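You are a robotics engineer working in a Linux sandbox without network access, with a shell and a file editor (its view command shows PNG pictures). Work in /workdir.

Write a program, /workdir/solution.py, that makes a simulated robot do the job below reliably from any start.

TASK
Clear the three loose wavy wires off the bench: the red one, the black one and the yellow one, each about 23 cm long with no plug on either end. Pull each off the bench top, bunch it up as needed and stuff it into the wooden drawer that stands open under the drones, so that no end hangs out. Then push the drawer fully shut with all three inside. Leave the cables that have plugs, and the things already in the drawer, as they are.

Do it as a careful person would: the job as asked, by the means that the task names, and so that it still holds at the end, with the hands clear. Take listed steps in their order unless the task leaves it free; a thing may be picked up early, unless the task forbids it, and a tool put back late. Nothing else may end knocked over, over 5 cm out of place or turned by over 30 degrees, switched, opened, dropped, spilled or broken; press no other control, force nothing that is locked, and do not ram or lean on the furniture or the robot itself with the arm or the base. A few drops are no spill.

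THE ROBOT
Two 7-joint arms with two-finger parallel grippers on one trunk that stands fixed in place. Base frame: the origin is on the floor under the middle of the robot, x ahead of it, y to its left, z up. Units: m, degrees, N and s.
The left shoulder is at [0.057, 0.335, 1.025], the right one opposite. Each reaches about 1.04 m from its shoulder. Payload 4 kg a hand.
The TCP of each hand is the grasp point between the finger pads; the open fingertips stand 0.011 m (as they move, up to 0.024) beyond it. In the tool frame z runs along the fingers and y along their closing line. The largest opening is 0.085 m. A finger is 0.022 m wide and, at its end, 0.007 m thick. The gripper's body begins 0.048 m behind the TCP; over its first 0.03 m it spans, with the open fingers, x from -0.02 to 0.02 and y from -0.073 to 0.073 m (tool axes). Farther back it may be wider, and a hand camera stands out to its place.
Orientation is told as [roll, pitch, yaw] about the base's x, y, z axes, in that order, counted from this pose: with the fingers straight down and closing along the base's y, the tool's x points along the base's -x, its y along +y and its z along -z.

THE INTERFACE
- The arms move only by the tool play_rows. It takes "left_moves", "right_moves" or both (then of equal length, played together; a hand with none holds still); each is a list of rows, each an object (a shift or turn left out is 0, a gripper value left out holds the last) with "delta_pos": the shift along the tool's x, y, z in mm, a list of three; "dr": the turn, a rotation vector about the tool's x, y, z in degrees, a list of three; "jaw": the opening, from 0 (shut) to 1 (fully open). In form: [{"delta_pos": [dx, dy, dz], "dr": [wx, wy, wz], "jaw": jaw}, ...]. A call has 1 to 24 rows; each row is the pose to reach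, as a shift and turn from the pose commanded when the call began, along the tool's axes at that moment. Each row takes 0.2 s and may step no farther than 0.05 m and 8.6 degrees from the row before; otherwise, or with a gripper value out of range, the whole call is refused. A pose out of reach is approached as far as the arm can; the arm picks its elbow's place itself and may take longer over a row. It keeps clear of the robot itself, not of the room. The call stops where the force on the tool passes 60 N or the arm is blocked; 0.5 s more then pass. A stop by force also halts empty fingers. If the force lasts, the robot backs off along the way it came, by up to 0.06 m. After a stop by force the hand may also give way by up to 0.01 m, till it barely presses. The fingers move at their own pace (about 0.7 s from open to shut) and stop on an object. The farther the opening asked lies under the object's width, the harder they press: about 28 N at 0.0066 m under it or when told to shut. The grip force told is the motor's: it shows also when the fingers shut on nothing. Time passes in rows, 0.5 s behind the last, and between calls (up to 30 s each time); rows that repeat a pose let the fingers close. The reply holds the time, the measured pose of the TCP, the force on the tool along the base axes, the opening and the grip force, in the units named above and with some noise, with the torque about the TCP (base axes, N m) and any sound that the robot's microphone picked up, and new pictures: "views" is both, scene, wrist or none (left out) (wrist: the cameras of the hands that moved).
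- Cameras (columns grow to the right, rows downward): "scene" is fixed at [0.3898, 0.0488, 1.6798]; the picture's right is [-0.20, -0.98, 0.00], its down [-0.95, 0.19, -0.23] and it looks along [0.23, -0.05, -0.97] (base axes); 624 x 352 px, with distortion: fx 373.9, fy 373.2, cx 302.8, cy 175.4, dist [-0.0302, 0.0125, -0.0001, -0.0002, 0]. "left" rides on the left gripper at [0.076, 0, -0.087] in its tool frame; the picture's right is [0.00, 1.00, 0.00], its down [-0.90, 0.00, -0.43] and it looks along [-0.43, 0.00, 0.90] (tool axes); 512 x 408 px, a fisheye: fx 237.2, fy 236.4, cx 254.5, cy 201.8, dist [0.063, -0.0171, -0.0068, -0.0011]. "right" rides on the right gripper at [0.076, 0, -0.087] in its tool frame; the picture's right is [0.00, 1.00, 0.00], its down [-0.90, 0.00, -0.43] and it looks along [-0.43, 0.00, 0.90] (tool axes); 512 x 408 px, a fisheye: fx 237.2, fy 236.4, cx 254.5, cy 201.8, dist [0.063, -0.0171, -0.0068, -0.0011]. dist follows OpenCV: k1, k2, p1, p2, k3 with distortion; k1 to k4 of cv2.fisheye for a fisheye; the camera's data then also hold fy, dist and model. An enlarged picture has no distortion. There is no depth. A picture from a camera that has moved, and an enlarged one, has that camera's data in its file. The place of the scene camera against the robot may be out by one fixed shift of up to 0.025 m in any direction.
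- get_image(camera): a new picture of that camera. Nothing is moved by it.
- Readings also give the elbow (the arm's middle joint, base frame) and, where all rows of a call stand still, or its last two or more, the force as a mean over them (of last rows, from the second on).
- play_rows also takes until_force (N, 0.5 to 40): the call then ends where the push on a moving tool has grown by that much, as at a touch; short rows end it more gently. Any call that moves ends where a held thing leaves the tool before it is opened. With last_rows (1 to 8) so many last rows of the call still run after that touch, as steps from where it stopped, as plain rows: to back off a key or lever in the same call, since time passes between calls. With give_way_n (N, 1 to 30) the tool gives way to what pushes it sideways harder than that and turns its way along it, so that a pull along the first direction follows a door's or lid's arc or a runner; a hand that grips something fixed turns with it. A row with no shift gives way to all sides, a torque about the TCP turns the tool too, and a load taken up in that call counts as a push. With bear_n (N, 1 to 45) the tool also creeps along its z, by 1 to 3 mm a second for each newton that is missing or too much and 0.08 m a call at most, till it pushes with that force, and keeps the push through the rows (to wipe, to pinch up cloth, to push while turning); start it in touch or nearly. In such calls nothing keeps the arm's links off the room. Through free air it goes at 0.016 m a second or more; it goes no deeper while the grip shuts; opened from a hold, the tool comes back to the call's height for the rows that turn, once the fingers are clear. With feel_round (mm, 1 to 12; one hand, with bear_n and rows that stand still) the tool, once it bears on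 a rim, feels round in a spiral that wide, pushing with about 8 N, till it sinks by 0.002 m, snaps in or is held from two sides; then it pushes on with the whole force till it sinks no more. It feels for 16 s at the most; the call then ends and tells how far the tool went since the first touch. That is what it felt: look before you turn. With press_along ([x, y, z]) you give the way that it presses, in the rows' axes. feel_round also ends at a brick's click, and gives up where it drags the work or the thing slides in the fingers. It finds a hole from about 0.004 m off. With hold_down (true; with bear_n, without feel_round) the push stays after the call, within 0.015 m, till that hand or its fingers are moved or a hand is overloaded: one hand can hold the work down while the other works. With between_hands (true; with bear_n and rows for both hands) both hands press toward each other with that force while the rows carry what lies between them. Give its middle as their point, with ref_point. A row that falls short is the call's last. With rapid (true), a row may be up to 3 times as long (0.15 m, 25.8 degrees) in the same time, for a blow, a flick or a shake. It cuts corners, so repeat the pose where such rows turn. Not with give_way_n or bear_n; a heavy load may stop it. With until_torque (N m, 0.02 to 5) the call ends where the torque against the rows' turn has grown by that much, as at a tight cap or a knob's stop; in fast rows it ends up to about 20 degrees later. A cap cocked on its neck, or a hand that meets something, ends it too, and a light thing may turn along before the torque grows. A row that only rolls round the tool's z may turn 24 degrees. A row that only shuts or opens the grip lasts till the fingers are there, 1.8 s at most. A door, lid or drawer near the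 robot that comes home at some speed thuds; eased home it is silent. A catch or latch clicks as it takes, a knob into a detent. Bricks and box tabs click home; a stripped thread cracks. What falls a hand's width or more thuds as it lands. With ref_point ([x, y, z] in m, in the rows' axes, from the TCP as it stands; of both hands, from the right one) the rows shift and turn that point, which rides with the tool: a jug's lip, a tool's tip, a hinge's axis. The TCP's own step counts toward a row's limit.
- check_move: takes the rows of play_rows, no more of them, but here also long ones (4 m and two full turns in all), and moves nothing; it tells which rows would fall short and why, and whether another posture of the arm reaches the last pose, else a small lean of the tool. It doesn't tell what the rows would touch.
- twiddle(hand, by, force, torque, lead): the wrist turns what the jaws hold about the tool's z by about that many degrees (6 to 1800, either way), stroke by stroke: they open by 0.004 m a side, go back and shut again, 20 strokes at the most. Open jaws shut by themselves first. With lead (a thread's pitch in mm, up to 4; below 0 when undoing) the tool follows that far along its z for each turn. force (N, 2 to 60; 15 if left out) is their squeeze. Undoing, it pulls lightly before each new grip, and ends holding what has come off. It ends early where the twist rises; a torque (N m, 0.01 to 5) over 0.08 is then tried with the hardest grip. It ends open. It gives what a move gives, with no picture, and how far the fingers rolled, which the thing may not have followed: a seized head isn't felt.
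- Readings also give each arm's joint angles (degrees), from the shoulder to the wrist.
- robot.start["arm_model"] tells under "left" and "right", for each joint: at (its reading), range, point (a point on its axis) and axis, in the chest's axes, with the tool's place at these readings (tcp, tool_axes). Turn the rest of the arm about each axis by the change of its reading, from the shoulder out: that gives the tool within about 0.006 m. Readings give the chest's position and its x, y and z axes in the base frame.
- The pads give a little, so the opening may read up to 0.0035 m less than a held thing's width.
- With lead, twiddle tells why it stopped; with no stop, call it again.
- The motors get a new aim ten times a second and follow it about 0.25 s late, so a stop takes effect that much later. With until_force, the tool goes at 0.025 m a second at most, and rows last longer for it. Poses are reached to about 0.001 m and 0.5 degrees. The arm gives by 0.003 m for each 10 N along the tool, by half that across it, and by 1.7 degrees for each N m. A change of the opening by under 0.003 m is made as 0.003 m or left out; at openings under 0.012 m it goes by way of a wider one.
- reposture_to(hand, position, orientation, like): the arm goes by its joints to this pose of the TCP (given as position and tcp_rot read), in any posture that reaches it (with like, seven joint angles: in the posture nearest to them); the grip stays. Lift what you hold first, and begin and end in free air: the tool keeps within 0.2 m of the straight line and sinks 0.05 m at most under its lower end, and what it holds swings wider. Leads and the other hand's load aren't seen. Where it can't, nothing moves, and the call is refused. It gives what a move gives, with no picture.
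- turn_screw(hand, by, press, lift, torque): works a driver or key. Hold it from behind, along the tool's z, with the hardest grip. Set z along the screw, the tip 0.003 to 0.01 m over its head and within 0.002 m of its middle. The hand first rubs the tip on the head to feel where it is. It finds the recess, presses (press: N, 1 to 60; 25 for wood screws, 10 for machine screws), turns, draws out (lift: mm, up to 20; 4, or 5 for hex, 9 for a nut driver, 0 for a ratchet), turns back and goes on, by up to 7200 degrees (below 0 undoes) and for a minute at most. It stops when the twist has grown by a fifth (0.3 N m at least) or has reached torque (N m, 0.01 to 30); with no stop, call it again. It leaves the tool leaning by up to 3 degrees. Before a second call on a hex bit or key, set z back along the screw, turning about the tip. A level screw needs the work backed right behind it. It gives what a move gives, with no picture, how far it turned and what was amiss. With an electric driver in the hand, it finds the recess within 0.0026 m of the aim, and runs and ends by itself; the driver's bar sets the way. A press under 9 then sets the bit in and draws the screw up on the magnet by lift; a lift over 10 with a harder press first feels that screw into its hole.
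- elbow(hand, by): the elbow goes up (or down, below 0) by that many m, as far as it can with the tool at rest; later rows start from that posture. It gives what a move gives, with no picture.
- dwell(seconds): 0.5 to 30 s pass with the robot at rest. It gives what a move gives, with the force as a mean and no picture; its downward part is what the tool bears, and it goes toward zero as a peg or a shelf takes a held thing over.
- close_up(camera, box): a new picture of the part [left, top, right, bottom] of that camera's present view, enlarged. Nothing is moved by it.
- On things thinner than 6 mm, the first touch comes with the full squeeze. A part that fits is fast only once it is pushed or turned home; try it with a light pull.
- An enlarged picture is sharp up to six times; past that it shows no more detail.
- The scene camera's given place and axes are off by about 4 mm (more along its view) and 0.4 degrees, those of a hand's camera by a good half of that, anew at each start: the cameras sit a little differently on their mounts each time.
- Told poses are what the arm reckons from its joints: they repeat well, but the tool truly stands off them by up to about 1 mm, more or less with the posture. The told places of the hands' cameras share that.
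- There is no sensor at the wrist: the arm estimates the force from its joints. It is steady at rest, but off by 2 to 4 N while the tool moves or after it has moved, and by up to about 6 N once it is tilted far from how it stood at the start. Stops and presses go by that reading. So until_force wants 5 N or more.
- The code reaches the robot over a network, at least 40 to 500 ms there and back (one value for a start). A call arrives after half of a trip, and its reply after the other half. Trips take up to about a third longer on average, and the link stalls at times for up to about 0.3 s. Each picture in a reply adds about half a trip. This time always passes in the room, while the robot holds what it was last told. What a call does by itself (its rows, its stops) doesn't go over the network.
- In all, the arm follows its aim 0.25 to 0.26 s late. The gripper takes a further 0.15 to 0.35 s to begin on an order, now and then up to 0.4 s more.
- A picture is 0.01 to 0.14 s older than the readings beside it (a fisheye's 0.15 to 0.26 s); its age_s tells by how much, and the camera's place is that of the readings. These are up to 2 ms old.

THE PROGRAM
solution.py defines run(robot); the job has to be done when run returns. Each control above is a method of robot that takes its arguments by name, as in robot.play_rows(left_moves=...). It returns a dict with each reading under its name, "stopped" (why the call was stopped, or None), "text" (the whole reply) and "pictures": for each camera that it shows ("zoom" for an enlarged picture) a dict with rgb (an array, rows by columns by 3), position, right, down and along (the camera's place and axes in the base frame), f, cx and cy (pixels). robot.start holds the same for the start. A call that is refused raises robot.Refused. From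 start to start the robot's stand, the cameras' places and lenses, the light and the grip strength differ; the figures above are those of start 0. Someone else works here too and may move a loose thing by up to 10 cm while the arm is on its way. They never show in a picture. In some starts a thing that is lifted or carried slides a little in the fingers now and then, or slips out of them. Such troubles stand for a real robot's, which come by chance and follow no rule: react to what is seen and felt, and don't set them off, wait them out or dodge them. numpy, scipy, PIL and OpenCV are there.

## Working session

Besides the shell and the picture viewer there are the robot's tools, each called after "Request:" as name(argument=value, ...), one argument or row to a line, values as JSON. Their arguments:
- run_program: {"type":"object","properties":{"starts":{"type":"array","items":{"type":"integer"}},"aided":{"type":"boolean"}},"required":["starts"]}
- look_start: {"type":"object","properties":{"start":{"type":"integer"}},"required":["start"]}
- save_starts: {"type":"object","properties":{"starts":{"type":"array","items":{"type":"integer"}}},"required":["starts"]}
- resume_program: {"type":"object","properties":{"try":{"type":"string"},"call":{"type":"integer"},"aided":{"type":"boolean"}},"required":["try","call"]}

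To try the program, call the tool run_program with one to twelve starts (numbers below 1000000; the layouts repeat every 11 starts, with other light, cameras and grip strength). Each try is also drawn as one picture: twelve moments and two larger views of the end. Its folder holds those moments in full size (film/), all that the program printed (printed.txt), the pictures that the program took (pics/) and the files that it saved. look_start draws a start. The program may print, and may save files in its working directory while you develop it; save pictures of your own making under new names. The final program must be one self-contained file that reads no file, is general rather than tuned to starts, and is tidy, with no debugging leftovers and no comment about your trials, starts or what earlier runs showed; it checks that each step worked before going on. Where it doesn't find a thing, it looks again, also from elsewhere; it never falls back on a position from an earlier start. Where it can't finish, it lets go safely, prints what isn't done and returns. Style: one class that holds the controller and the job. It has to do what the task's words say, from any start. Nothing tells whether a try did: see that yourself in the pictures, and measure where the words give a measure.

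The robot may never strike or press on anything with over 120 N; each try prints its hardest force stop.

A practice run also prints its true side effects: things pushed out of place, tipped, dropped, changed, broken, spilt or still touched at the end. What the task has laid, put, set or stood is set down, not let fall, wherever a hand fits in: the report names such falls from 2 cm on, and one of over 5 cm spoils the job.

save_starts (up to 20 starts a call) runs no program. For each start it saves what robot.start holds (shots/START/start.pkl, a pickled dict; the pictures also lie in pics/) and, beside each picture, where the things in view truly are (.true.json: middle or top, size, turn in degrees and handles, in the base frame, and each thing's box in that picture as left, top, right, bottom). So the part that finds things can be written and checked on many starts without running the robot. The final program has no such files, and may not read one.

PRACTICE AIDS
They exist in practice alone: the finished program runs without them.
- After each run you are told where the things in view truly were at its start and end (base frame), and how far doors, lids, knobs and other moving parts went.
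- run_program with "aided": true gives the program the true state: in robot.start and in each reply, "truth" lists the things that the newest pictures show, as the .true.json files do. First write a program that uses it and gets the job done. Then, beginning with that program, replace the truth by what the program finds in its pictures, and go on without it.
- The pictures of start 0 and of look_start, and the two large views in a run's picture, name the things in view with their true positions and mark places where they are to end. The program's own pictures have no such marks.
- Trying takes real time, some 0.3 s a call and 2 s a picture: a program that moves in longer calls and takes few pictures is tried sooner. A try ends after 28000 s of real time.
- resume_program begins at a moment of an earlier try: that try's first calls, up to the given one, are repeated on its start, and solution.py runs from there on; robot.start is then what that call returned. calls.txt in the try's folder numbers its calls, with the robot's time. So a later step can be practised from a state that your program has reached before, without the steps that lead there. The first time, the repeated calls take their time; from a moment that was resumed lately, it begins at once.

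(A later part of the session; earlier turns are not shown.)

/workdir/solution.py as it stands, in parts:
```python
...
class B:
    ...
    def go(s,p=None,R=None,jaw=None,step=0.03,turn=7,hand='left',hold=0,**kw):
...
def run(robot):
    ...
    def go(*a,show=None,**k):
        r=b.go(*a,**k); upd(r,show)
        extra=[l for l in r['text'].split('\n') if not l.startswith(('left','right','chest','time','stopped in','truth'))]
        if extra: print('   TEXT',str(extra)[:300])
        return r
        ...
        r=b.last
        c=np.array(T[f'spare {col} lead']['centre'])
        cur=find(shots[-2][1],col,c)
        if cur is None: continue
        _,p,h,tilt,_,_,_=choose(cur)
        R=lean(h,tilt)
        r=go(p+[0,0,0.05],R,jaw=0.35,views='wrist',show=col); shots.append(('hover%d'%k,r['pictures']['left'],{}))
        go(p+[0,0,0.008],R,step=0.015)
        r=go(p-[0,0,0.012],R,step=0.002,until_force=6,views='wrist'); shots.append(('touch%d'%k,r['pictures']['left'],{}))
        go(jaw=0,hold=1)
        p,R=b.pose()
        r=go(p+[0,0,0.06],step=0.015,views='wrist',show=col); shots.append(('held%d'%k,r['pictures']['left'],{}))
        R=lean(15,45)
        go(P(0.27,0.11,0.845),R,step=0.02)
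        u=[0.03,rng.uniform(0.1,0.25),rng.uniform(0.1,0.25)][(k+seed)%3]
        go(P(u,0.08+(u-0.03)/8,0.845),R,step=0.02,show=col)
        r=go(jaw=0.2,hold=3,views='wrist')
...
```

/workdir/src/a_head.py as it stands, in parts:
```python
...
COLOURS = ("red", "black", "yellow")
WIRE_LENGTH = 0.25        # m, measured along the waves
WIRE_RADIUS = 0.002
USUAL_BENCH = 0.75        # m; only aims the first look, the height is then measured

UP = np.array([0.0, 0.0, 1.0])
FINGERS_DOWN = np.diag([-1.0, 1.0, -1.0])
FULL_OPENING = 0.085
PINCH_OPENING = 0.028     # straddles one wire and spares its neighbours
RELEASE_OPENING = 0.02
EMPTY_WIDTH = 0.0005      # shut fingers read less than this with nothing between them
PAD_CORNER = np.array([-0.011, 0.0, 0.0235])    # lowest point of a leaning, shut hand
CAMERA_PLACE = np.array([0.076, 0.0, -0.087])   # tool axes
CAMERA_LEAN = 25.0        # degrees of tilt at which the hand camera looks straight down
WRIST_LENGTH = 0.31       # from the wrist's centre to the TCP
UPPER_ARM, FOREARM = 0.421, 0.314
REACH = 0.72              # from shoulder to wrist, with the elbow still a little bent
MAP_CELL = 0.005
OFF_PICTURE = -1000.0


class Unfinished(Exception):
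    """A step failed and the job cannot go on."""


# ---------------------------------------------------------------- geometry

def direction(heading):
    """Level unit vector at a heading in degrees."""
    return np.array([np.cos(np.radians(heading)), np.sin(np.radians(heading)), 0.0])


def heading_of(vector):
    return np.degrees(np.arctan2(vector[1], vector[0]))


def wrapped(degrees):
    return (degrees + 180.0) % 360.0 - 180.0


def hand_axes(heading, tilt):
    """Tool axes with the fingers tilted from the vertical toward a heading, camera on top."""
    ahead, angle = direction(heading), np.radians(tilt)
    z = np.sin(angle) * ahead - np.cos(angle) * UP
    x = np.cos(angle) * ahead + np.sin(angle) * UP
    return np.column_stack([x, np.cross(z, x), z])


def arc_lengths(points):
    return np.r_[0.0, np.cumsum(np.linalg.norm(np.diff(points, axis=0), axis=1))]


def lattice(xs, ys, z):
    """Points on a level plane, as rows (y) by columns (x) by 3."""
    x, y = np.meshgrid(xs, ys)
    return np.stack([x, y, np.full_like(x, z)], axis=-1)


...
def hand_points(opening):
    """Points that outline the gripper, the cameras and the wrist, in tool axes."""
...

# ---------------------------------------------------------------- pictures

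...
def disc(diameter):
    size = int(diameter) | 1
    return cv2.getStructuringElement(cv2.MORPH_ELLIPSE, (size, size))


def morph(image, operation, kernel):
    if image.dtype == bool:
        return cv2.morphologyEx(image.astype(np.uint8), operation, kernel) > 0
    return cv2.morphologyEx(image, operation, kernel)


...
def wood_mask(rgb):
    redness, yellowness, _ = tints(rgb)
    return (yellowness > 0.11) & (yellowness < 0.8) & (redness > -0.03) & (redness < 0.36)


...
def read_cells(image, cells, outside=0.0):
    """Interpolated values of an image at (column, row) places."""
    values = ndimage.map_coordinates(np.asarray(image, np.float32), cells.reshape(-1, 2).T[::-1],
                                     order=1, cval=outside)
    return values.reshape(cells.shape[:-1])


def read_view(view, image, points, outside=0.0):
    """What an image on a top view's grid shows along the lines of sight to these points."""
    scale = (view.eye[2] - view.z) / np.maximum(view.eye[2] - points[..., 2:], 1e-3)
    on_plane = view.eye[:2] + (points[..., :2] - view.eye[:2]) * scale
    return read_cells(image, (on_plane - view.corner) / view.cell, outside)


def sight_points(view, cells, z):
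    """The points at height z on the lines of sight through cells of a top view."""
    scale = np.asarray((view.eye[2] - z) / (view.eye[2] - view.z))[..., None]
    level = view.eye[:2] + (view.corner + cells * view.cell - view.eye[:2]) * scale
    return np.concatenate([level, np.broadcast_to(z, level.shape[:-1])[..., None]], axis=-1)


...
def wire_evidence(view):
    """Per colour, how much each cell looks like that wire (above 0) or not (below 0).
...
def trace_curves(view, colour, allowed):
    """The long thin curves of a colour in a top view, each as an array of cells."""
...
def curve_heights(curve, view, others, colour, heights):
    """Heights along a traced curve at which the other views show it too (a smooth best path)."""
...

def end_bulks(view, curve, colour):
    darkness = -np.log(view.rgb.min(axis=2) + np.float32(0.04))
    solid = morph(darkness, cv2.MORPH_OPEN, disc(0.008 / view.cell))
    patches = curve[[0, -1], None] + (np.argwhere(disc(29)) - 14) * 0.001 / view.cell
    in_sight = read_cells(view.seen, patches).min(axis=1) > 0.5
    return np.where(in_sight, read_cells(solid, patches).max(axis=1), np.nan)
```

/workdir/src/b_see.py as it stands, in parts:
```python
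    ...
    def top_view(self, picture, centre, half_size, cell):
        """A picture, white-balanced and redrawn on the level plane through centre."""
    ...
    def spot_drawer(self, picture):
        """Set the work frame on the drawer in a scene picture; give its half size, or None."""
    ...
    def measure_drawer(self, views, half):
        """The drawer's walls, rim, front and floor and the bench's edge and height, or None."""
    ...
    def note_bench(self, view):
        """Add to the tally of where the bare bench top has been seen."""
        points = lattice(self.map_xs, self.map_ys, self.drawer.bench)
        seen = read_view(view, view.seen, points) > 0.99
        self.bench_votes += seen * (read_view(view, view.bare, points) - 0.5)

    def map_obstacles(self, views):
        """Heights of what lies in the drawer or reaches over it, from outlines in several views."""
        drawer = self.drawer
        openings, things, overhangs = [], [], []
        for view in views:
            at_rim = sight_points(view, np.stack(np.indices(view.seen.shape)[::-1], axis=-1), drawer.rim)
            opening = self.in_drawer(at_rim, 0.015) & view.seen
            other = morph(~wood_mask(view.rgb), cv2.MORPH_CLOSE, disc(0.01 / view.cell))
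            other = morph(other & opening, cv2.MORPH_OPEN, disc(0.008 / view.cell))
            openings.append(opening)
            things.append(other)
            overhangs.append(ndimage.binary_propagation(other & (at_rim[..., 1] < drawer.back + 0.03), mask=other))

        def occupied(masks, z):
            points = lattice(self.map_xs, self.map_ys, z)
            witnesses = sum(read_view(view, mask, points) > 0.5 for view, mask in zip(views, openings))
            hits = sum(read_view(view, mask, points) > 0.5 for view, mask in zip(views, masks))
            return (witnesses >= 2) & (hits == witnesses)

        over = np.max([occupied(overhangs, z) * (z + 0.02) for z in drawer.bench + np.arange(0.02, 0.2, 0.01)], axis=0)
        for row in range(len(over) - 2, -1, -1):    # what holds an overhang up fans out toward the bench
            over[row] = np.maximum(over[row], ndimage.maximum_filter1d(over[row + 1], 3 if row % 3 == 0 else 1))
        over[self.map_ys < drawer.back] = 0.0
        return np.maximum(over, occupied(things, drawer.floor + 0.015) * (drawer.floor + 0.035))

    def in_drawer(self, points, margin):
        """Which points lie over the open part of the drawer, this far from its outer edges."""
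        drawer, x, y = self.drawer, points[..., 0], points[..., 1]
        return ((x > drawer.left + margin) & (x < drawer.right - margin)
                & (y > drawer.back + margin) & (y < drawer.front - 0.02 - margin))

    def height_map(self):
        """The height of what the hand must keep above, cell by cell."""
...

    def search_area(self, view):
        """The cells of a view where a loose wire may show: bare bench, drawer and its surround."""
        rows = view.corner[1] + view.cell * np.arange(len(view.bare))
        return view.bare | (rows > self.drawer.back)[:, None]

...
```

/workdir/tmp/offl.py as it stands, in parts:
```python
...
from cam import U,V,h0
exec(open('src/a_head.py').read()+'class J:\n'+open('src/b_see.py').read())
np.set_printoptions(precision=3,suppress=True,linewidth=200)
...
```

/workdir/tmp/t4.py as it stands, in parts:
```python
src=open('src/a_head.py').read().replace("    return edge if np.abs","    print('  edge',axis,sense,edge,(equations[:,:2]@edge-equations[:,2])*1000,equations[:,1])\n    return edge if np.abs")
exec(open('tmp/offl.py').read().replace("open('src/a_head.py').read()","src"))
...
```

```bash
cd /workdir; python3 - <<'EOF'
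s=open('src/a_head.py').read()
a=s.index('def end_bulks')
s=s[:a]+'''def end_kinds(view, curve):
    """What each end of a curve is: "bare", in a "plug", "hidden", or "unclear" against a dark ground."""
    darkness = -np.log(view.rgb.min(axis=2) + np.float32(0.04))
    solid = morph(darkness, cv2.MORPH_OPEN, disc(0.008 / view.cell))
    bench = morph(ndimage.binary_fill_holes(view.bare), cv2.MORPH_ERODE, disc(0.011 / view.cell))
    kinds = []
    for end in curve[[0, -1]]:
        patch = end + (np.argwhere(disc(29)) - 14) * 0.001 / view.cell
        if read_cells(view.seen, patch).min() < 0.5:
            kinds.append("hidden")
        elif read_cells(solid * bench, patch).max() > 0.65:
            kinds.append("plug")
        else:
            kinds.append("bare" if read_cells(solid, patch).max() < 0.5 else "unclear")
    return kinds


'''
a=s.index('class Unfinished'); b=s.index('# ---------------------------------------------------------------- geometry')
s=s[:a]+s[b:]
s=s.replace('''UPPER_ARM, FOREARM = 0.421, 0.314
''','''SHOULDER = np.array([0.057, 0.335, 1.025])      # the left one, base frame
TUCKED = np.array([0.38, 0.34, 1.08])           # the left hand drawn in, base frame
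''')
open('src/a_head.py','w').write(s)

s=open('src/b_see.py').read()
a=s.index('    def search_area')
s=s[:a]+'''    def study(self, views):
        """Update the map, and the sightings of the wires, from views of the same place."""
        drawer = self.drawer
        levels = np.arange(drawer.floor - 0.01, drawer.bench + 0.08, 0.002)
        for view in views:
            view.evidence = wire_evidence(view)
            self.note_bench(view)
        self.heights = self.height_map()
        self.curves = []
        for view, colour in itertools.product(views, COLOURS):
            rows = view.corner[1] + view.cell * np.arange(len(view.bare))
            others = [other for other in views if other is not view]
            for cells in trace_curves(view, colour, view.bare | (rows > drawer.back)[:, None]):
                z, support = curve_heights(cells, view, others, colour, levels)
                self.curves.append(self.describe(view, colour, cells, z, support))
        self.in_sight = {}
        for curve in sorted(self.curves, key=lambda curve: (curve.sure, curve.merit)):
            if curve.loose:
                self.in_sight[curve.colour] = curve
                self.expected[curve.colour] = curve.points.mean(axis=0)

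    def describe(self, view, colour, cells, z, support):
        """A traced curve in space, with a judgement of whether it is one of the loose wires."""
        points = sight_points(view, cells, z)
        spacing = np.gradient(arc_lengths(points))
        visible = (read_cells(view.evidence[colour], cells) > 0) & (support > 0)
        length, seen_length, ends = spacing.sum(), spacing[visible].sum(), end_kinds(view, cells)
        sunk = (self.in_drawer(points, 0.0) & (z < self.drawer.bench - 0.02) & visible).sum() >= 6
        loose = (seen_length > 0.4 * WIRE_LENGTH and length < 1.3 * WIRE_LENGTH
                 and (sunk or "bare" in ends and "plug" not in ends))
        sure = loose and length > 0.8 * WIRE_LENGTH and (sunk or "hidden" not in ends)
        merit = seen_length + 0.01 * ends.count("bare") - 2 * max(length - 1.1 * WIRE_LENGTH, 0)
        return SimpleNamespace(colour=colour, points=points, visible=visible, length=length,
                               sunk=sunk, loose=loose, sure=sure, merit=merit)

    def is_stowed(self, wire):
        """Does all of a wire lie within the walls and under the rim, with any unseen part of it?"""
        drawer, (x, y, z) = self.drawer, wire.points.T
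        unseen = max(WIRE_LENGTH - wire.length, 0.0)
        return (x.min() > drawer.left and x.max() < drawer.right and y.max() < drawer.front - 0.015
                and z.max() + unseen < drawer.rim - 0.012)

    def offset_at_hover(self, wire, grip):
        """How far aside of its sighting the wire shows from just above; None if it is gone."""
        view = self.top_view(self.state["pictures"]["left"], grip.point, (0.14, 0.14), 0.001)
        evidence = wire_evidence(view)[wire.colour]
        distance = np.linalg.norm(wire.points - grip.point, axis=1)
        shifts = np.linspace(-0.012, 0.012, 25)[:, None] * grip.axes[:, 1]
        points = wire.points[distance < 0.06] + shifts[:, None]
        seen = read_view(view, view.seen, points) > 0.5
        scores = (read_view(view, evidence, points) * seen).sum(axis=1) / np.maximum(seen.sum(axis=1), 5)
        return shifts[scores.argmax()] if scores.max() > -0.05 else None

'''
s=s.replace('''        self.bench_votes += seen * (read_view(view, view.bare, points) - 0.5)''',
'''        self.bench_votes += 0.3 * seen * (read_view(view, view.bare, points) - 0.5 - self.bench_votes)''')
s=s.replace('''        over[self.map_ys < drawer.back] = 0.0
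''','''        over = ndimage.maximum_filter(over, size=5) * (self.map_ys > drawer.back)[:, None]
''')
open('src/b_see.py','w').write(s)
EOF
cat > src/a2_ctl.py <<'EOF'
class WireStower:
    """The controller and the job. A step that cannot be done raises RuntimeError."""

    def __init__(self, robot):
        self.robot = robot
        self.state = robot.start
        self.origin, self.axes = np.zeros(3), np.eye(3)     # the work frame, in the base frame
        self.drawer = None
        self.map_xs, self.map_ys = np.arange(-0.9, 0.9, MAP_CELL), np.arange(-0.5, 0.6, MAP_CELL)
        self.bench_votes = np.zeros((len(self.map_ys), len(self.map_xs)))
        self.obstacles = self.heights = None
        self.curves = []        # every wire and cable in the last look
        self.in_sight = {}      # by colour: the loose wires in the last look, till something is touched
        self.expected = {}      # by colour: where to look for a wire first
        self.stowed = {}        # by colour: the points of the wires seen to lie in the drawer
        self.drawer_shut = False

    # ------------------------------------------------------------ moving

    def to_base(self, points):
        return points @ self.axes.T + self.origin

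    def from_base(self, points):
        return (np.asarray(points) - self.origin) @ self.axes

    def pose(self, hand="left"):
        """The TCP's place and the tool's axes (as columns), in the work frame."""
        turn = Rotation.from_euler("xyz", self.state[f"{hand}_tcp_rot"], degrees=True).as_matrix()
        return self.from_base(self.state[f"{hand}_position"]), self.axes.T @ turn @ FINGERS_DOWN

    def opening(self):
        return self.state["left_gripper_width"]

    def holding(self):
        return self.pinching and self.opening() > EMPTY_WIDTH

    def move(self, *waypoints, hand="left", opening=None, step=0.03, rest=0, **options):
        """Go through (place, axes) waypoints and rest some rows there; tell whether the hand arrived."""
        poses = [self.pose(hand)]
        for goal in waypoints:
            start = poses[-1]
            turn = Rotation.from_matrix(goal[1] @ start[1].T).magnitude()
            count = 1 + int(max(np.linalg.norm(goal[0] - start[0]) / step, np.degrees(turn) / 7))
            poses += [blend(start, goal, (i + 1) / count) for i in range(count)]
        poses = poses[1:] + poses[-1:] * rest
        while poses:
            batch, poses = poses[:24], poses[24:]
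            here, now = self.pose(hand)
            rows = [{"delta_pos": (1000 * (place - here) @ now).tolist(),
                     "dr": Rotation.from_matrix(now.T @ axes).as_rotvec(degrees=True).tolist()}
                    for place, axes in batch]
            if opening is not None:
                rows[0]["jaw"] = opening / FULL_OPENING
            extras = {name: value for name, value in options.items() if name != "views" or not poses}
            self.state = self.robot.play_rows(**{f"{hand}_moves": rows}, **extras)
            if self.state["stopped"] or np.linalg.norm(self.pose(hand)[0] - batch[-1][0]) > 0.015:
                return False
        return True

    def shift(self, offset, **options):
        place, axes = self.pose()
        return self.move((place + offset, axes), **options)

    def set_fingers(self, opening):
        self.state = self.robot.play_rows(left_moves=[{"jaw": opening / FULL_OPENING}] * 2)
        self.pinching = opening == 0

    def feel_down(self, depth):
        """Sink slowly by at most this much; tell whether the hand met something."""
        return not self.shift(-depth * UP, step=0.002, until_force=6)

    def travel(self, place, axes, load=NOTHING, **options):
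        """Go to a pose, up and over whatever the map shows between; the load is in tool axes."""
        start = self.pose()
        outline = np.vstack([hand_points(max(self.opening(), options.get("opening", 0.0))), load])
        level = 0.015 + max(self.touching_height(*blend(start, (place, axes), fraction), outline)
                            for fraction in np.linspace(0, 1, 30))
        corners = [(point + (level - point[2]) * UP, turn) for point, turn in (start, (place, axes))
                   if point[2] < level]
        return self.move(*corners, (place, axes), **options)

    def withdraw(self):
        """Open the fingers a little and rise clear of the drawer and the bench."""
        if self.opening() < RELEASE_OPENING / 2:
            self.set_fingers(RELEASE_OPENING)
        self.shift(max(self.drawer.bench + 0.09 - self.pose()[0][2], 0.02) * UP, step=0.02)

    def look(self, target):
        """Study a place from three points of view."""
        heading = heading_of(target - self.from_base(SHOULDER))
        ahead, aside = direction(heading), direction(heading + 90)
        height = self.drawer.bench + 0.25 - target[2]
        for tilt in range(30, 60, 5):
            axes = hand_axes(heading, tilt)
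            place = target + height * (UP - np.tan(np.radians(tilt - CAMERA_LEAN)) * ahead) - axes @ CAMERA_PLACE
            overreach = self.stretch(place, axes) - (REACH - 0.02)
            if overreach < 0:
                break
        place -= max(overreach, 0.0) * ahead
        views = []
        for offset in (-0.07 * ahead - 0.045 * aside, 0.0, -0.07 * ahead + 0.045 * aside):
            spot = place + offset
            spot[2] = max(spot[2], self.touching_height(spot, axes, hand_points(FULL_OPENING)) + 0.02)
            if not self.travel(spot, axes, opening=FULL_OPENING, rest=2, views="wrist"):
                raise RuntimeError("the hand was stopped on its way to look")
            views.append(self.top_view(self.state["pictures"]["left"], target, (0.3, 0.24), 0.001))
        self.study(views)

EOF
cat > src/c_plan.py <<'EOF'
    # ------------------------------------------------------------ planning

    def stretch(self, place, axes):
        """The distance from the shoulder to the wrist at a pose."""
        return np.linalg.norm(place - WRIST_LENGTH * axes[:, 2] - self.from_base(SHOULDER), axis=-1)

    def map_value(self, chart, points):
        """The cells of a chart on the map's grid under these points."""
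        cells = np.round((points[..., :2] - [self.map_xs[0], self.map_ys[0]]) / MAP_CELL).astype(int)
        return chart[cells[..., 1].clip(0, len(self.map_ys) - 1), cells[..., 0].clip(0, len(self.map_xs) - 1)]

    def touching_height(self, place, axes, outline):
        """How low the TCP may go here; the farther a part is from the fingertips, the more room it gets."""
        offsets = outline @ axes.T
        room = np.clip(0.2 * (np.linalg.norm(outline, axis=1) - 0.04), 0.0, 0.01)
        return (self.map_value(self.heights, place + offsets) + room - offsets[:, 2]).max()

    def plan_grip(self, wire):
        """A pinch near the wire's middle that is in reach and clear of everything else, or None."""
        strangers = [curve.points[curve.visible] for curve in self.curves if curve.colour != wire.colour
                     or np.median(distances(curve.points, wire.points)) > 0.012]
        elbow_room = distances(wire.points, np.vstack(strangers + [NOTHING]))
        along = arc_lengths(wire.points)
        options = []
        for i in range(4, len(along) - 4):
            if not wire.visible[i]:
                continue
            point = wire.points[i]
            ground = self.map_value(self.heights, point)
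            aim = np.array([*point[:2], ground if abs(point[2] - ground) < 0.012 else point[2] - 0.01])
            tangent = wire.points[i + 3] - wire.points[i - 3]
            radial = heading_of(point - self.from_base(SHOULDER))
            sense = np.sign(tangent @ direction(radial))
            base_cost = abs(along[i] - along[-1] / 2) / 0.02 + 30 * max(1 - elbow_room[i] / 0.028, 0)
            for skew, tilt in itertools.product(range(-45, 46, 5), (30, 35, 40, 45, 50, 55, 60, 64, 68)):
                heading = heading_of(sense * tangent) + skew
                if abs(wrapped(heading - radial)) < 80:
                    options.append((base_cost + (skew / 15) ** 2 + tilt / 20, i, sense, heading, tilt, aim))
        outline = hand_points(PINCH_OPENING)
        for _, i, sense, heading, tilt, aim in sorted(options, key=lambda option: option[0]):
            axes = hand_axes(heading, tilt)
            place = aim - axes @ PAD_CORNER
            if self.stretch(place, axes) < REACH and self.touching_height(place, axes, outline) < place[2] + 0.003:
                unseen = max(WIRE_LENGTH - along[-1], 0.0)
                span = np.sort(sense * np.linspace(-along[i] - unseen, along[-1] - along[i] + unseen, 14))
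                slope = sense * (wire.points[-1, 2] - wire.points[0, 2]) / along[-1]
                hang = span[:, None] * (np.sqrt(1 - slope ** 2) * direction(heading) + slope * UP)
                hang[:, 2] -= WIRE_SAG * span ** 2
                return SimpleNamespace(point=wire.points[i], place=place, axes=axes, tilt=tilt, span=span,
                                       load=hang @ axes + PAD_CORNER,
                                       opening=np.clip(2 * (elbow_room[i] - 0.012), 0.016, PINCH_OPENING))
        return None

    def plan_lay(self, grip):
        """A pose that lays the held wire on free floor of the drawer, or None."""
        room = ndimage.distance_transform_edt(self.heights < self.drawer.floor + 0.005) * MAP_CELL
        floor = lattice(self.map_xs, self.map_ys, self.drawer.floor)
        to_wires = np.ones_like(room)
        to_wires[room > 0] = distances(floor[room > 0], np.vstack([*self.stowed.values(), NOTHING]))
        spots = floor[::2, ::2][room[::2, ::2] > 0.025]
        radial = heading_of(-self.from_base(SHOULDER))
        options = []
        for heading in radial + np.arange(-80, 81, 5):
            footprints = spots[:, None] + grip.span[:, None] * direction(heading)
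            margins = self.map_value(room, footprints).min(axis=1)
            costs = (-300 * np.minimum(margins, 0.04) + 5 * np.linalg.norm(spots - grip.point, axis=1)
                     + 3 * np.maximum(1 - self.map_value(to_wires, footprints) / 0.03, 0).mean(axis=1)
                     + abs(wrapped(heading - heading_of(grip.axes[:, 2]))) / 60)
            options += [(cost + abs(tilt - grip.tilt) / 30, spot, heading, tilt) for tilt in (30, 40, 50)
                        for cost, spot in zip(costs[margins > 0.005], spots[margins > 0.005])]
        outline = hand_points(RELEASE_OPENING)
        for _, spot, heading, tilt in sorted(options, key=lambda option: option[0]):
            axes = hand_axes(heading, tilt)
            place = spot - axes @ PAD_CORNER
            if self.stretch(place, axes) < REACH and self.touching_height(place, axes, outline) < place[2] + 0.002:
                return place, axes
        return None

    def places_to_search(self, colour):
        """Where to look for a wire, nearest to where it should be first."""
        drawer = self.drawer
        bench = lattice(self.map_xs, self.map_ys, drawer.bench)
        room = ndimage.distance_transform_edt(self.heights == drawer.bench)
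        room *= np.linalg.norm((bench - self.from_base(SHOULDER))[..., :2], axis=-1) < REACH + WRIST_LENGTH
        places = []
        for _ in range(3):
            places.append(bench.reshape(-1, 3)[room.argmax()])
            room *= np.linalg.norm(bench - places[-1], axis=-1) > 0.14
        middle = np.array([(drawer.left + drawer.right) / 2, (drawer.back + drawer.front) / 2, drawer.floor])
        wall = np.array([np.clip(places[0][0], drawer.left, drawer.right), middle[1], drawer.rim])
        first = self.expected.get(colour, places[0])
        return [first] + sorted(places + [wall, middle], key=lambda place: np.linalg.norm(place - first))

    # ------------------------------------------------------------ the job

    def get_ready(self):
        """Draw the right hand in, and turn the left one so that its camera rides in front."""
        self.move((TUCKED * [1, -1, 1], self.pose("right")[1]), hand="right")
        place, axes = self.pose()
        place[2] = max(place[2], USUAL_BENCH + 0.25)
        self.move((place, axes), (place, Rotation.from_euler("z", 100, degrees=True).as_matrix() @ axes))

    def survey(self):
        """Find the drawer, then measure it and map its surround from above."""
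        picture = self.robot.start["pictures"]["scene"]
        for spread in (1.0, 1.2, 0.8):
            half = self.spot_drawer(picture)
            if half is not None:
                views = []
                for x, y in ((-0.1, 0.16), (-0.1, 0.02), (0.1, 0.02), (0.1, 0.16)):
                    place = np.array([x * spread, y * spread, USUAL_BENCH + 0.25])
                    if self.move((place, hand_axes(-90, CAMERA_LEAN)), rest=2, views="wrist"):
                        views.append(self.top_view(self.state["pictures"]["left"], USUAL_BENCH * UP,
                                                   (0.7, 0.4), 0.0015))
                self.drawer = self.measure_drawer(views, half)
                if self.drawer is not None:
                    self.obstacles = self.map_obstacles(views)
                    self.study(views)
                    self.in_sight = {}
                    return
            self.move((self.from_base(TUCKED), self.pose()[1]))
            picture = self.robot.get_image(camera="scene")["pictures"]["scene"]
        raise RuntimeError("the open drawer was not found")

    def find(self, colour):
        """A fresh sighting of a wire, or None."""
        if colour in self.in_sight and self.in_sight[colour].sure:
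            return self.in_sight[colour]
        for target in self.places_to_search(colour):
            self.look(target)
            if colour in self.in_sight and not self.in_sight[colour].sure:
                self.look(self.expected[colour])
            wire = self.in_sight.get(colour)
            if wire is not None and (wire.sure or wire.sunk):
                return wire
        return None

    def pick(self, wire, grip):
        """Pinch a wire and lift it; tell whether it is held."""
        if not self.travel(grip.place + 0.05 * UP, grip.axes, opening=grip.opening, rest=2, views="wrist"):
            return False
        offset = self.offset_at_hover(wire, grip)
        if offset is None or not self.move((grip.place + offset + 0.015 * UP, grip.axes), step=0.015):
            return False
        self.feel_down(0.025)
        self.set_fingers(0.0)
        return self.holding() and self.shift(0.05 * UP, step=0.012) and self.holding()

    def lay(self, grip, place, axes):
        """Carry the held wire over, lower it till the fingers feel the floor and let go."""
        if (self.travel(place + 0.08 * UP, axes, load=grip.load, step=0.02) and self.holding()
                and self.move((place + 0.02 * UP, axes), step=0.012)):
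            self.feel_down(0.04)
            self.shift(0.002 * UP)
            self.set_fingers(RELEASE_OPENING)

    def let_go(self):
        """Set down what the hand may still hold, right where it is, and rise."""
        if self.holding():
            self.feel_down(self.pose()[0][2] - self.drawer.floor)
        self.withdraw()

    def stow(self, colour):
        """Get one wire into the drawer, trying again after a miss, a slip or a wire that was moved."""
        self.stowed.pop(colour, None)
        for tries_left in range(8, -1, -1):
            wire = self.find(colour)
            if wire is None:
                print(f"The {colour} wire is nowhere to be seen.")
                return
            if self.is_stowed(wire):
                self.stowed[colour] = wire.points
                return
            grip = self.plan_grip(wire) if tries_left else None
            goal = self.plan_lay(grip) if grip else None
            self.in_sight = {}
            if goal is not None:
                if self.pick(wire, grip):
                    self.lay(grip, *goal)
                    self.expected[colour] = self.spot_under_hand()
                self.let_go()
                self.state = self.robot.elbow(hand="left", by=0.1)
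        print(f"The {colour} wire could not be brought into the drawer.")

    def spot_under_hand(self):
        place = self.pose()[0]
        return np.array([*place[:2], self.map_value(self.heights, place)])

    def shut_drawer(self):
        """Push the drawer home with shut fingers, beside its knob, and check that it stays shut."""
        drawer = self.drawer
        quarters = np.interp([0.25, 0.75], [0, 1], [drawer.left, drawer.right])
        x = min(quarters, key=lambda x: self.obstacles[:, np.abs(self.map_xs - x) < 0.08].max())
        axes, inward = hand_axes(-90, 50), direction(-90)
        start = np.array([x, drawer.front + 0.055, drawer.front_top - 0.028])
        if not self.travel(start + 0.07 * UP, axes, opening=0.0) or self.feel_down(0.07):
            raise RuntimeError("the way to the drawer's front is blocked")
        near_home = drawer.back + PUSHED_HOME + 0.015
        for force in (25, 40, None):
            guard = {"until_force": force} if force else {}
            self.shift(max(self.pose()[0][1] - near_home, 0.0) * inward, step=0.005, **guard)
            if self.pose()[0][1] < near_home + 0.02:
                break
        else:
            raise RuntimeError("the drawer sticks")
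        self.shift(0.045 * inward, step=0.002, until_force=25)
        home = self.pose()[0][1]
        self.shift(-0.02 * inward, step=0.01)
        self.shift(0.03 * inward, step=0.002, until_force=8)
        stayed = self.pose()[0][1] < home + 0.003 and home < near_home
        self.shift(-0.1 * inward, step=0.02)
        self.shift(0.15 * UP - 0.1 * inward, rest=1, views="wrist")
        view = self.top_view(self.state["pictures"]["left"], drawer.rim * UP, (0.3, 0.2), 0.002)
        opening = self.in_drawer(sight_points(view, all_cells(view), drawer.rim), 0.04) & view.seen
        self.drawer_shut = stayed and (wood_mask(view.rgb) & (view.rgb[..., 1] > 0.45))[opening].mean() < 0.2

    def run(self):
        try:
            self.get_ready()
            self.survey()
            for colour in COLOURS:
                self.stow(colour)
            for colour in list(self.stowed):    # a later wire may have disturbed an earlier one
                self.stow(colour)
            if len(self.stowed) == len(COLOURS):
                self.shut_drawer()
        except (RuntimeError, self.robot.Refused) as trouble:
            print(f"Stopped: {trouble}.")
            if self.drawer is not None:
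                self.let_go()
        undone = [f"the {colour} wire is not in the drawer" for colour in COLOURS if colour not in self.stowed]
        if not self.drawer_shut:
            undone.append("the drawer is not shut")
        print("Not done: " + "; ".join(undone) + "." if undone else "All three wires are in the shut drawer.")


def run(robot):
    WireStower(robot).run()
EOF
python3 - <<'EOF'
s=open('/workdir/src/a_head.py').read()
s=s.replace('''def arc_lengths(points):''','''def blend(start, goal, fraction):
    """The pose, as (place, axes), a fraction of the way from one pose to another."""
    turn = Rotation.from_matrix(goal[1] @ start[1].T).as_rotvec()
    return start[0] + fraction * (goal[0] - start[0]), Rotation.from_rotvec(fraction * turn).as_matrix() @ start[1]


def distances(points, others):
    """From each point to the nearest of the others."""
    return np.linalg.norm(points[:, None] - others, axis=-1).min(axis=1, initial=np.inf)


def arc_lengths(points):''')
s=s.replace('''def sight_points(view''','''def all_cells(view):
    return np.stack(np.indices(view.seen.shape)[::-1], axis=-1)


def sight_points(view''')
s=s.replace("WIRE_RADIUS = 0.002\n","WIRE_SAG = 2.8            # a held wire droops by this times the square of its free length\n")
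s=s.replace("OFF_PICTURE = -1000.0\n","OFF_PICTURE = -1000.0\nNOTHING = np.zeros((0, 3))\nPUSHED_HOME = 0.05        # from the TCP to the bench's edge at a shut drawer: fingertip and front panel\n")
open('/workdir/src/a_head.py','w').write(s)
s=open('/workdir/src/b_see.py').read()
s=s.replace("np.stack(np.indices(view.seen.shape)[::-1], axis=-1)","all_cells(view)")
open('/workdir/src/b_see.py','w').write(s)
s=open('/workdir/src/a2_ctl.py').read()
s=s.replace("        self.drawer_shut = False\n","        self.pinching = False\n        self.drawer_shut = False\n")
open('/workdir/src/a2_ctl.py','w').write(s)
EOF
cat src/a_head.py src/a2_ctl.py src/b_see.py src/c_plan.py > main.py; python3 -c "import main"; wc main.py; mv src tmp/src_old
cat > tmp/dev.py <<'EOF'


# ======== development wrapper (not part of the final program)
import pickle as _pickle, time as _time, traceback as _tb
np.set_printoptions(precision=3, suppress=True, linewidth=220)
_U=np.array([1,1,0])/2**.5; _V=np.array([-1,1,0])/2**.5
class _Proxy:
    def __init__(s, robot, log):
        s._r=robot; s.start=robot.start; s.Refused=robot.Refused; s.rec=[]; s.log=log; s.job=None
    def __getattr__(s, name):
        f=getattr(s._r,name)
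        def call(**k):
            r=f(**k); s.rec.append((name,k,r))
            n=len(k.get('left_moves',k.get('right_moves',[])))
            if 'left_position' in r:
                p=s.job.from_base(r['left_position'])
                extra=[l for l in r['text'].split('\n') if l and not l.startswith(('left','right','chest','time','stopped in','truth'))]
                s.log(f"  #{len(s.rec)} {name} n={n} { {a:b for a,b in k.items() if 'moves' not in a} } t={r['time']} p={p} F={r['left_contact_force']} w={r['left_gripper_width']} j={r['left_joint angles']} el={r['left_elbow'][2]} stop={r['stopped']} {str(extra)[:200] if extra else ''}")
            return r
        return call
def _short(x):
    if isinstance(x,SimpleNamespace):
        d=dict(vars(x))
        if 'points' in d: P=d.pop('points'); d['box']=(P.min(0),P.max(0)); d['visible']=d['visible'].mean()
        if 'span' in d: d['span']=d['span'][[0,-1]]; d.pop('load'); d['axes']=heading_of(d['axes'][:,2])
        if 'rgb' in d: return 'view'
        return ' '.join(f'{a}={round(float(b),3) if np.isscalar(b) and not isinstance(b,str) else b}' for a,b in d.items())
    if isinstance(x,np.ndarray) and x.shape==(3,3): return f'h{heading_of(x[:,2]):.0f}/t{np.degrees(np.arccos(-x[2,2])):.0f}'
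    if isinstance(x,(tuple,list)): return '('+', '.join(map(_short,x))+')'
    return str(x)
def _instrument(job,log):
    for name in ('measure_drawer','look','find','plan_grip','plan_lay','offset_at_hover','pick','is_stowed','stow','shut_drawer','let_go'):
        def wrap(f,name=name):
            def g(*a,**k):
                if name in ('look','stow','let_go','shut_drawer'): log(f'> {name} {_short(a)}')
                t=_time.process_time(); r=f(*a,**k)
                if name=='look':
                    for w in job.in_sight.values(): log('     sees '+_short(w))
                elif name not in ('stow','let_go'): log(f'< {name} [{_time.process_time()-t:.1f}s] {_short(r)}')
                return r
            return g
        setattr(job,name,wrap(getattr(job,name)))
_TRICKS=None
def run(robot):
    f=open('log.txt','w')
    def log(x): f.write(x+'\n'); f.flush()
    p=_Proxy(robot,log); job=p.job=WireStower(p); _instrument(job,log)
    if _TRICKS: _TRICKS(job,p,log)
    try: job.run()
    except Exception: log(_tb.format_exc()); print(_tb.format_exc()[-600:])
    _pickle.dump((robot.start,p.rec),open('rec.pkl','wb'))
EOF
cat main.py tmp/dev.py > solution.py
```

```text
  848  5106 44954 main.py
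```

Request:
run_program(
  starts=[16,17,18],
)

```text
start 16: the program ran to its end; ended at 203 s after 74 calls; force stops 0; side effects: none; picture: runs/008_start16/film.png
truly, at the start (base frame, m): spare red lead middle [0.934, 0.339, 0.762]; lead drawer middle [0.665, -0.054, 0.657], slid to 0.3 (shut 0.0, open 0.32); spare black lead middle [0.983, 0.289, 0.762]; spare yellow lead middle [1.033, 0.24, 0.762]; blue drone motor one middle [0.648, -0.154, 0.908], turned to -0.0 degrees (shut 0.0, open 360.0); adapter cord middle [0.641, -0.349, 0.766]; two-pin plug middle [0.582, -0.408, 0.767], turned -131.0 degrees; skid drone motor three middle [0.691, -0.453, 0.901], turned to 0.0 degrees (shut 0.0, open 360.0); grey battery plug middle [0.712, -0.254, 0.764], turned 138.0 degrees; grey battery black lead middle [0.752, -0.221, 0.766]; grey battery red lead middle [0.756, -0.226, 0.766]; mains adapter middle [0.673, -0.435, 0.775], turned 91.0 degrees; black wire reel middle [0.513, -0.143, 0.647], turned -135.0 degrees; blue drone motor four middle [0.787, -0.453, 0.927], turned to -0.0 degrees (shut 0.0, open 360.0); blue landing foot middle [0.675, 0.048, 0.65], turned -135.0 degrees; red landing foot middle [0.626, -0.001, 0.65], turned -135.0 degrees
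truly, at the end (base frame, m): lead drawer middle [0.877, -0.266, 0.657], slid to 0.0 (shut 0.0, open 0.32); blue drone motor one middle [0.648, -0.154, 0.908], turned to -0.0 degrees (shut 0.0, open 360.0); red battery plug middle [0.843, -0.142, 0.764], turned -101.0 degrees; blue drone motor two middle [0.935, -0.07, 0.882], turned to 0.0 degrees (shut 0.0, open 360.0); blue battery middle [0.929, -0.089, 0.773], turned 131.0 degrees; slim battery middle [0.951, -0.062, 0.777], turned 123.0 degrees; grey battery middle [0.83, -0.192, 0.77], turned 38.0 degrees; red battery red lead middle [0.903, -0.142, 0.766]; grey battery black lead middle [0.752, -0.221, 0.766]; red battery black lead middle [0.899, -0.148, 0.766]; grey battery red lead middle [0.756, -0.226, 0.766]; big battery middle [0.991, -0.062, 0.778], turned 117.0 degrees; grey battery plug middle [0.712, -0.254, 0.764], turned 138.0 degrees; long usb cable middle [1.046, 0.059, 0.779]; black pigtail lead middle [0.82, -0.236, 0.762]; green-label battery middle [1.025, -0.032, 0.775], turned 123.0 degrees
truly, parts that move: lead drawer slides from 0 (shut) to 320 (open) mm: 300 at the start, -0 to 300 on the way, 0 at the end; blue drone motor one turns from 0 (shut) to 360 (open) degrees: -0 at the start, -0 to -0 on the way, -0 at the end; skid drone motor three turns from 0 (shut) to 360 (open) degrees: 0 at the start, 0 to 0 on the way, 0 at the end; blue drone motor four turns from 0 (shut) to 360 (open) degrees: -0 at the start, -0 to -0 on the way, -0 at the end; printer power key slides from 0 (shut) to 2 (open) mm: -0 at the start, -0 to -0 on the way, -0 at the end; printer preheat key slides from 0 (shut) to 2 (open) mm: -0 at the start, -0 to -0 on the way, -0 at the end; printer start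 key slides from 0 (shut) to 2 (open) mm: -0 at the start, -0 to -0 on the way, -0 at the end; blue drone motor two turns from 0 (shut) to 360 (open) degrees: 0 at the start, 0 to 0 on the way, 0 at the end
All three wires are in the shut drawer.

start 17: the program ran to its end; ended at 189 s after 74 calls; force stops 0; side effects: none; picture: runs/008_start17/film.png
truly, at the start (base frame, m): spare red lead middle [0.898, 0.374, 0.762]; lead drawer middle [0.629, -0.019, 0.657], slid to 0.3 (shut 0.0, open 0.32); spare black lead middle [0.948, 0.324, 0.762]; spare yellow lead middle [0.997, 0.275, 0.762]; blue drone motor one middle [0.612, -0.119, 0.908], turned to -0.0 degrees (shut 0.0, open 360.0); grey battery plug middle [0.677, -0.219, 0.764], turned 138.0 degrees; adapter cord middle [0.605, -0.314, 0.766]; grey battery black lead middle [0.717, -0.185, 0.766]; grey battery red lead middle [0.721, -0.191, 0.766]; two-pin plug middle [0.547, -0.372, 0.767], turned -131.0 degrees; skid drone motor three middle [0.655, -0.418, 0.901], turned to 0.0 degrees (shut 0.0, open 360.0); black wire reel middle [0.477, -0.107, 0.647], turned -135.0 degrees; mains adapter middle [0.637, -0.4, 0.775], turned 91.0 degrees; red wire reel middle [0.541, -0.044, 0.647], turned -135.0 degrees; black pigtail lead middle [0.785, -0.201, 0.762]; blue-armed drone middle [0.824, -0.228, 0.88], turned -135.0 degrees
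truly, at the end (base frame, m): lead drawer middle [0.841, -0.231, 0.657], slid to 0.0 (shut 0.0, open 0.32); blue drone motor one middle [0.612, -0.119, 0.908], turned to -0.0 degrees (shut 0.0, open 360.0); red battery plug middle [0.807, -0.107, 0.764], turned -101.0 degrees; blue drone motor two middle [0.9, -0.034, 0.882], turned to 0.0 degrees (shut 0.0, open 360.0); blue battery middle [0.894, -0.053, 0.773], turned 131.0 degrees; slim battery middle [0.916, -0.026, 0.777], turned 123.0 degrees; grey battery middle [0.795, -0.157, 0.77], turned 38.0 degrees; red battery red lead middle [0.868, -0.107, 0.766]; grey battery black lead middle [0.717, -0.185, 0.766]; red battery black lead middle [0.864, -0.113, 0.766]; grey battery red lead middle [0.721, -0.191, 0.766]; skid drone motor three middle [0.655, -0.418, 0.901], turned to 0.0 degrees (shut 0.0, open 360.0); big battery middle [0.955, -0.027, 0.778], turned 117.0 degrees; printer power key middle [0.339, -0.535, 0.784], slid to -0.0 (shut 0.0, open 0.002); two-pin plug middle [0.547, -0.372, 0.767], turned -131.0 degrees; grey battery plug middle [0.677, -0.219, 0.764], turned 138.0 degrees
truly, parts that move: lead drawer slides from 0 (shut) to 320 (open) mm: 300 at the start, -0 to 300 on the way, 0 at the end; blue drone motor one turns from 0 (shut) to 360 (open) degrees: -0 at the start, -0 to -0 on the way, -0 at the end; skid drone motor three turns from 0 (shut) to 360 (open) degrees: 0 at the start, 0 to 0 on the way, 0 at the end; printer power key slides from 0 (shut) to 2 (open) mm: -0 at the start, -0 to -0 on the way, -0 at the end; blue drone motor four turns from 0 (shut) to 360 (open) degrees: -0 at the start, -0 to -0 on the way, -0 at the end; printer preheat key slides from 0 (shut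) to 2 (open) mm: -0 at the start, -0 to -0 on the way, -0 at the end; blue drone motor two turns from 0 (shut) to 360 (open) degrees: 0 at the start, 0 to 0 on the way, 0 at the end; black drone motor one turns from 0 (shut) to 360 (open) degrees: -0 at the start, -0 to -0 on the way, -0 at the end
All three wires are in the shut drawer.

start 18: the program ran to its end; ended at 207 s after 74 calls; force stops 0; side effects: none; picture: runs/008_start18/film.png
truly, at the start (base frame, m): spare red lead middle [0.898, 0.303, 0.762]; lead drawer middle [0.629, -0.089, 0.657], slid to 0.3 (shut 0.0, open 0.32); spare black lead middle [0.948, 0.254, 0.762]; spare yellow lead middle [0.997, 0.204, 0.762]; blue drone motor one middle [0.612, -0.19, 0.908], turned to -0.0 degrees (shut 0.0, open 360.0); skid drone motor three middle [0.655, -0.489, 0.901], turned to 0.0 degrees (shut 0.0, open 360.0); adapter cord middle [0.605, -0.385, 0.766]; two-pin plug middle [0.547, -0.443, 0.767], turned -131.0 degrees; grey battery plug middle [0.677, -0.289, 0.764], turned 138.0 degrees; blue drone motor four middle [0.751, -0.489, 0.927], turned to -0.0 degrees (shut 0.0, open 360.0); mains adapter middle [0.637, -0.471, 0.775], turned 91.0 degrees; grey battery black lead middle [0.717, -0.256, 0.766]; grey battery red lead middle [0.721, -0.261, 0.766]; blue-armed drone middle [0.824, -0.298, 0.88], turned -135.0 degrees; black pigtail lead middle [0.785, -0.272, 0.762]; grey battery middle [0.795, -0.228, 0.77], turned 38.0 degrees
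truly, at the end (base frame, m): lead drawer middle [0.841, -0.302, 0.657], slid to 0.0 (shut 0.0, open 0.32); blue drone motor one middle [0.612, -0.19, 0.908], turned to -0.0 degrees (shut 0.0, open 360.0); red battery plug middle [0.807, -0.177, 0.764], turned -101.0 degrees; blue drone motor two middle [0.9, -0.105, 0.882], turned to 0.0 degrees (shut 0.0, open 360.0); blue battery middle [0.894, -0.124, 0.773], turned 131.0 degrees; slim battery middle [0.916, -0.097, 0.777], turned 123.0 degrees; grey battery middle [0.795, -0.228, 0.77], turned 38.0 degrees; red battery red lead middle [0.868, -0.178, 0.766]; grey battery black lead middle [0.717, -0.256, 0.766]; red battery black lead middle [0.864, -0.184, 0.766]; grey battery red lead middle [0.721, -0.261, 0.766]; big battery middle [0.955, -0.098, 0.778], turned 117.0 degrees; skid drone motor three middle [0.655, -0.489, 0.901], turned to 0.0 degrees (shut 0.0, open 360.0); grey battery plug middle [0.677, -0.289, 0.764], turned 138.0 degrees; long usb cable middle [1.01, 0.024, 0.779]; black pigtail lead middle [0.785, -0.272, 0.762]
truly, parts that move: lead drawer slides from 0 (shut) to 320 (open) mm: 300 at the start, -0 to 300 on the way, 0 at the end; blue drone motor one turns from 0 (shut) to 360 (open) degrees: -0 at the start, -0 to -0 on the way, -0 at the end; skid drone motor three turns from 0 (shut) to 360 (open) degrees: 0 at the start, 0 to 0 on the way, 0 at the end; blue drone motor four turns from 0 (shut) to 360 (open) degrees: -0 at the start, -0 to -0 on the way, -0 at the end; printer power key slides from 0 (shut) to 2 (open) mm: -0 at the start, -0 to -0 on the way, -0 at the end; printer preheat key slides from 0 (shut) to 2 (open) mm: -0 at the start, -0 to -0 on the way, -0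 at the end; blue drone motor two turns from 0 (shut) to 360 (open) degrees: 0 at the start, 0 to 0 on the way, 0 at the end; black drone motor one turns from 0 (shut) to 360 (open) degrees: -0 at the start, -0 to -0 on the way, -0 at the end
All three wires are in the shut drawer.
```

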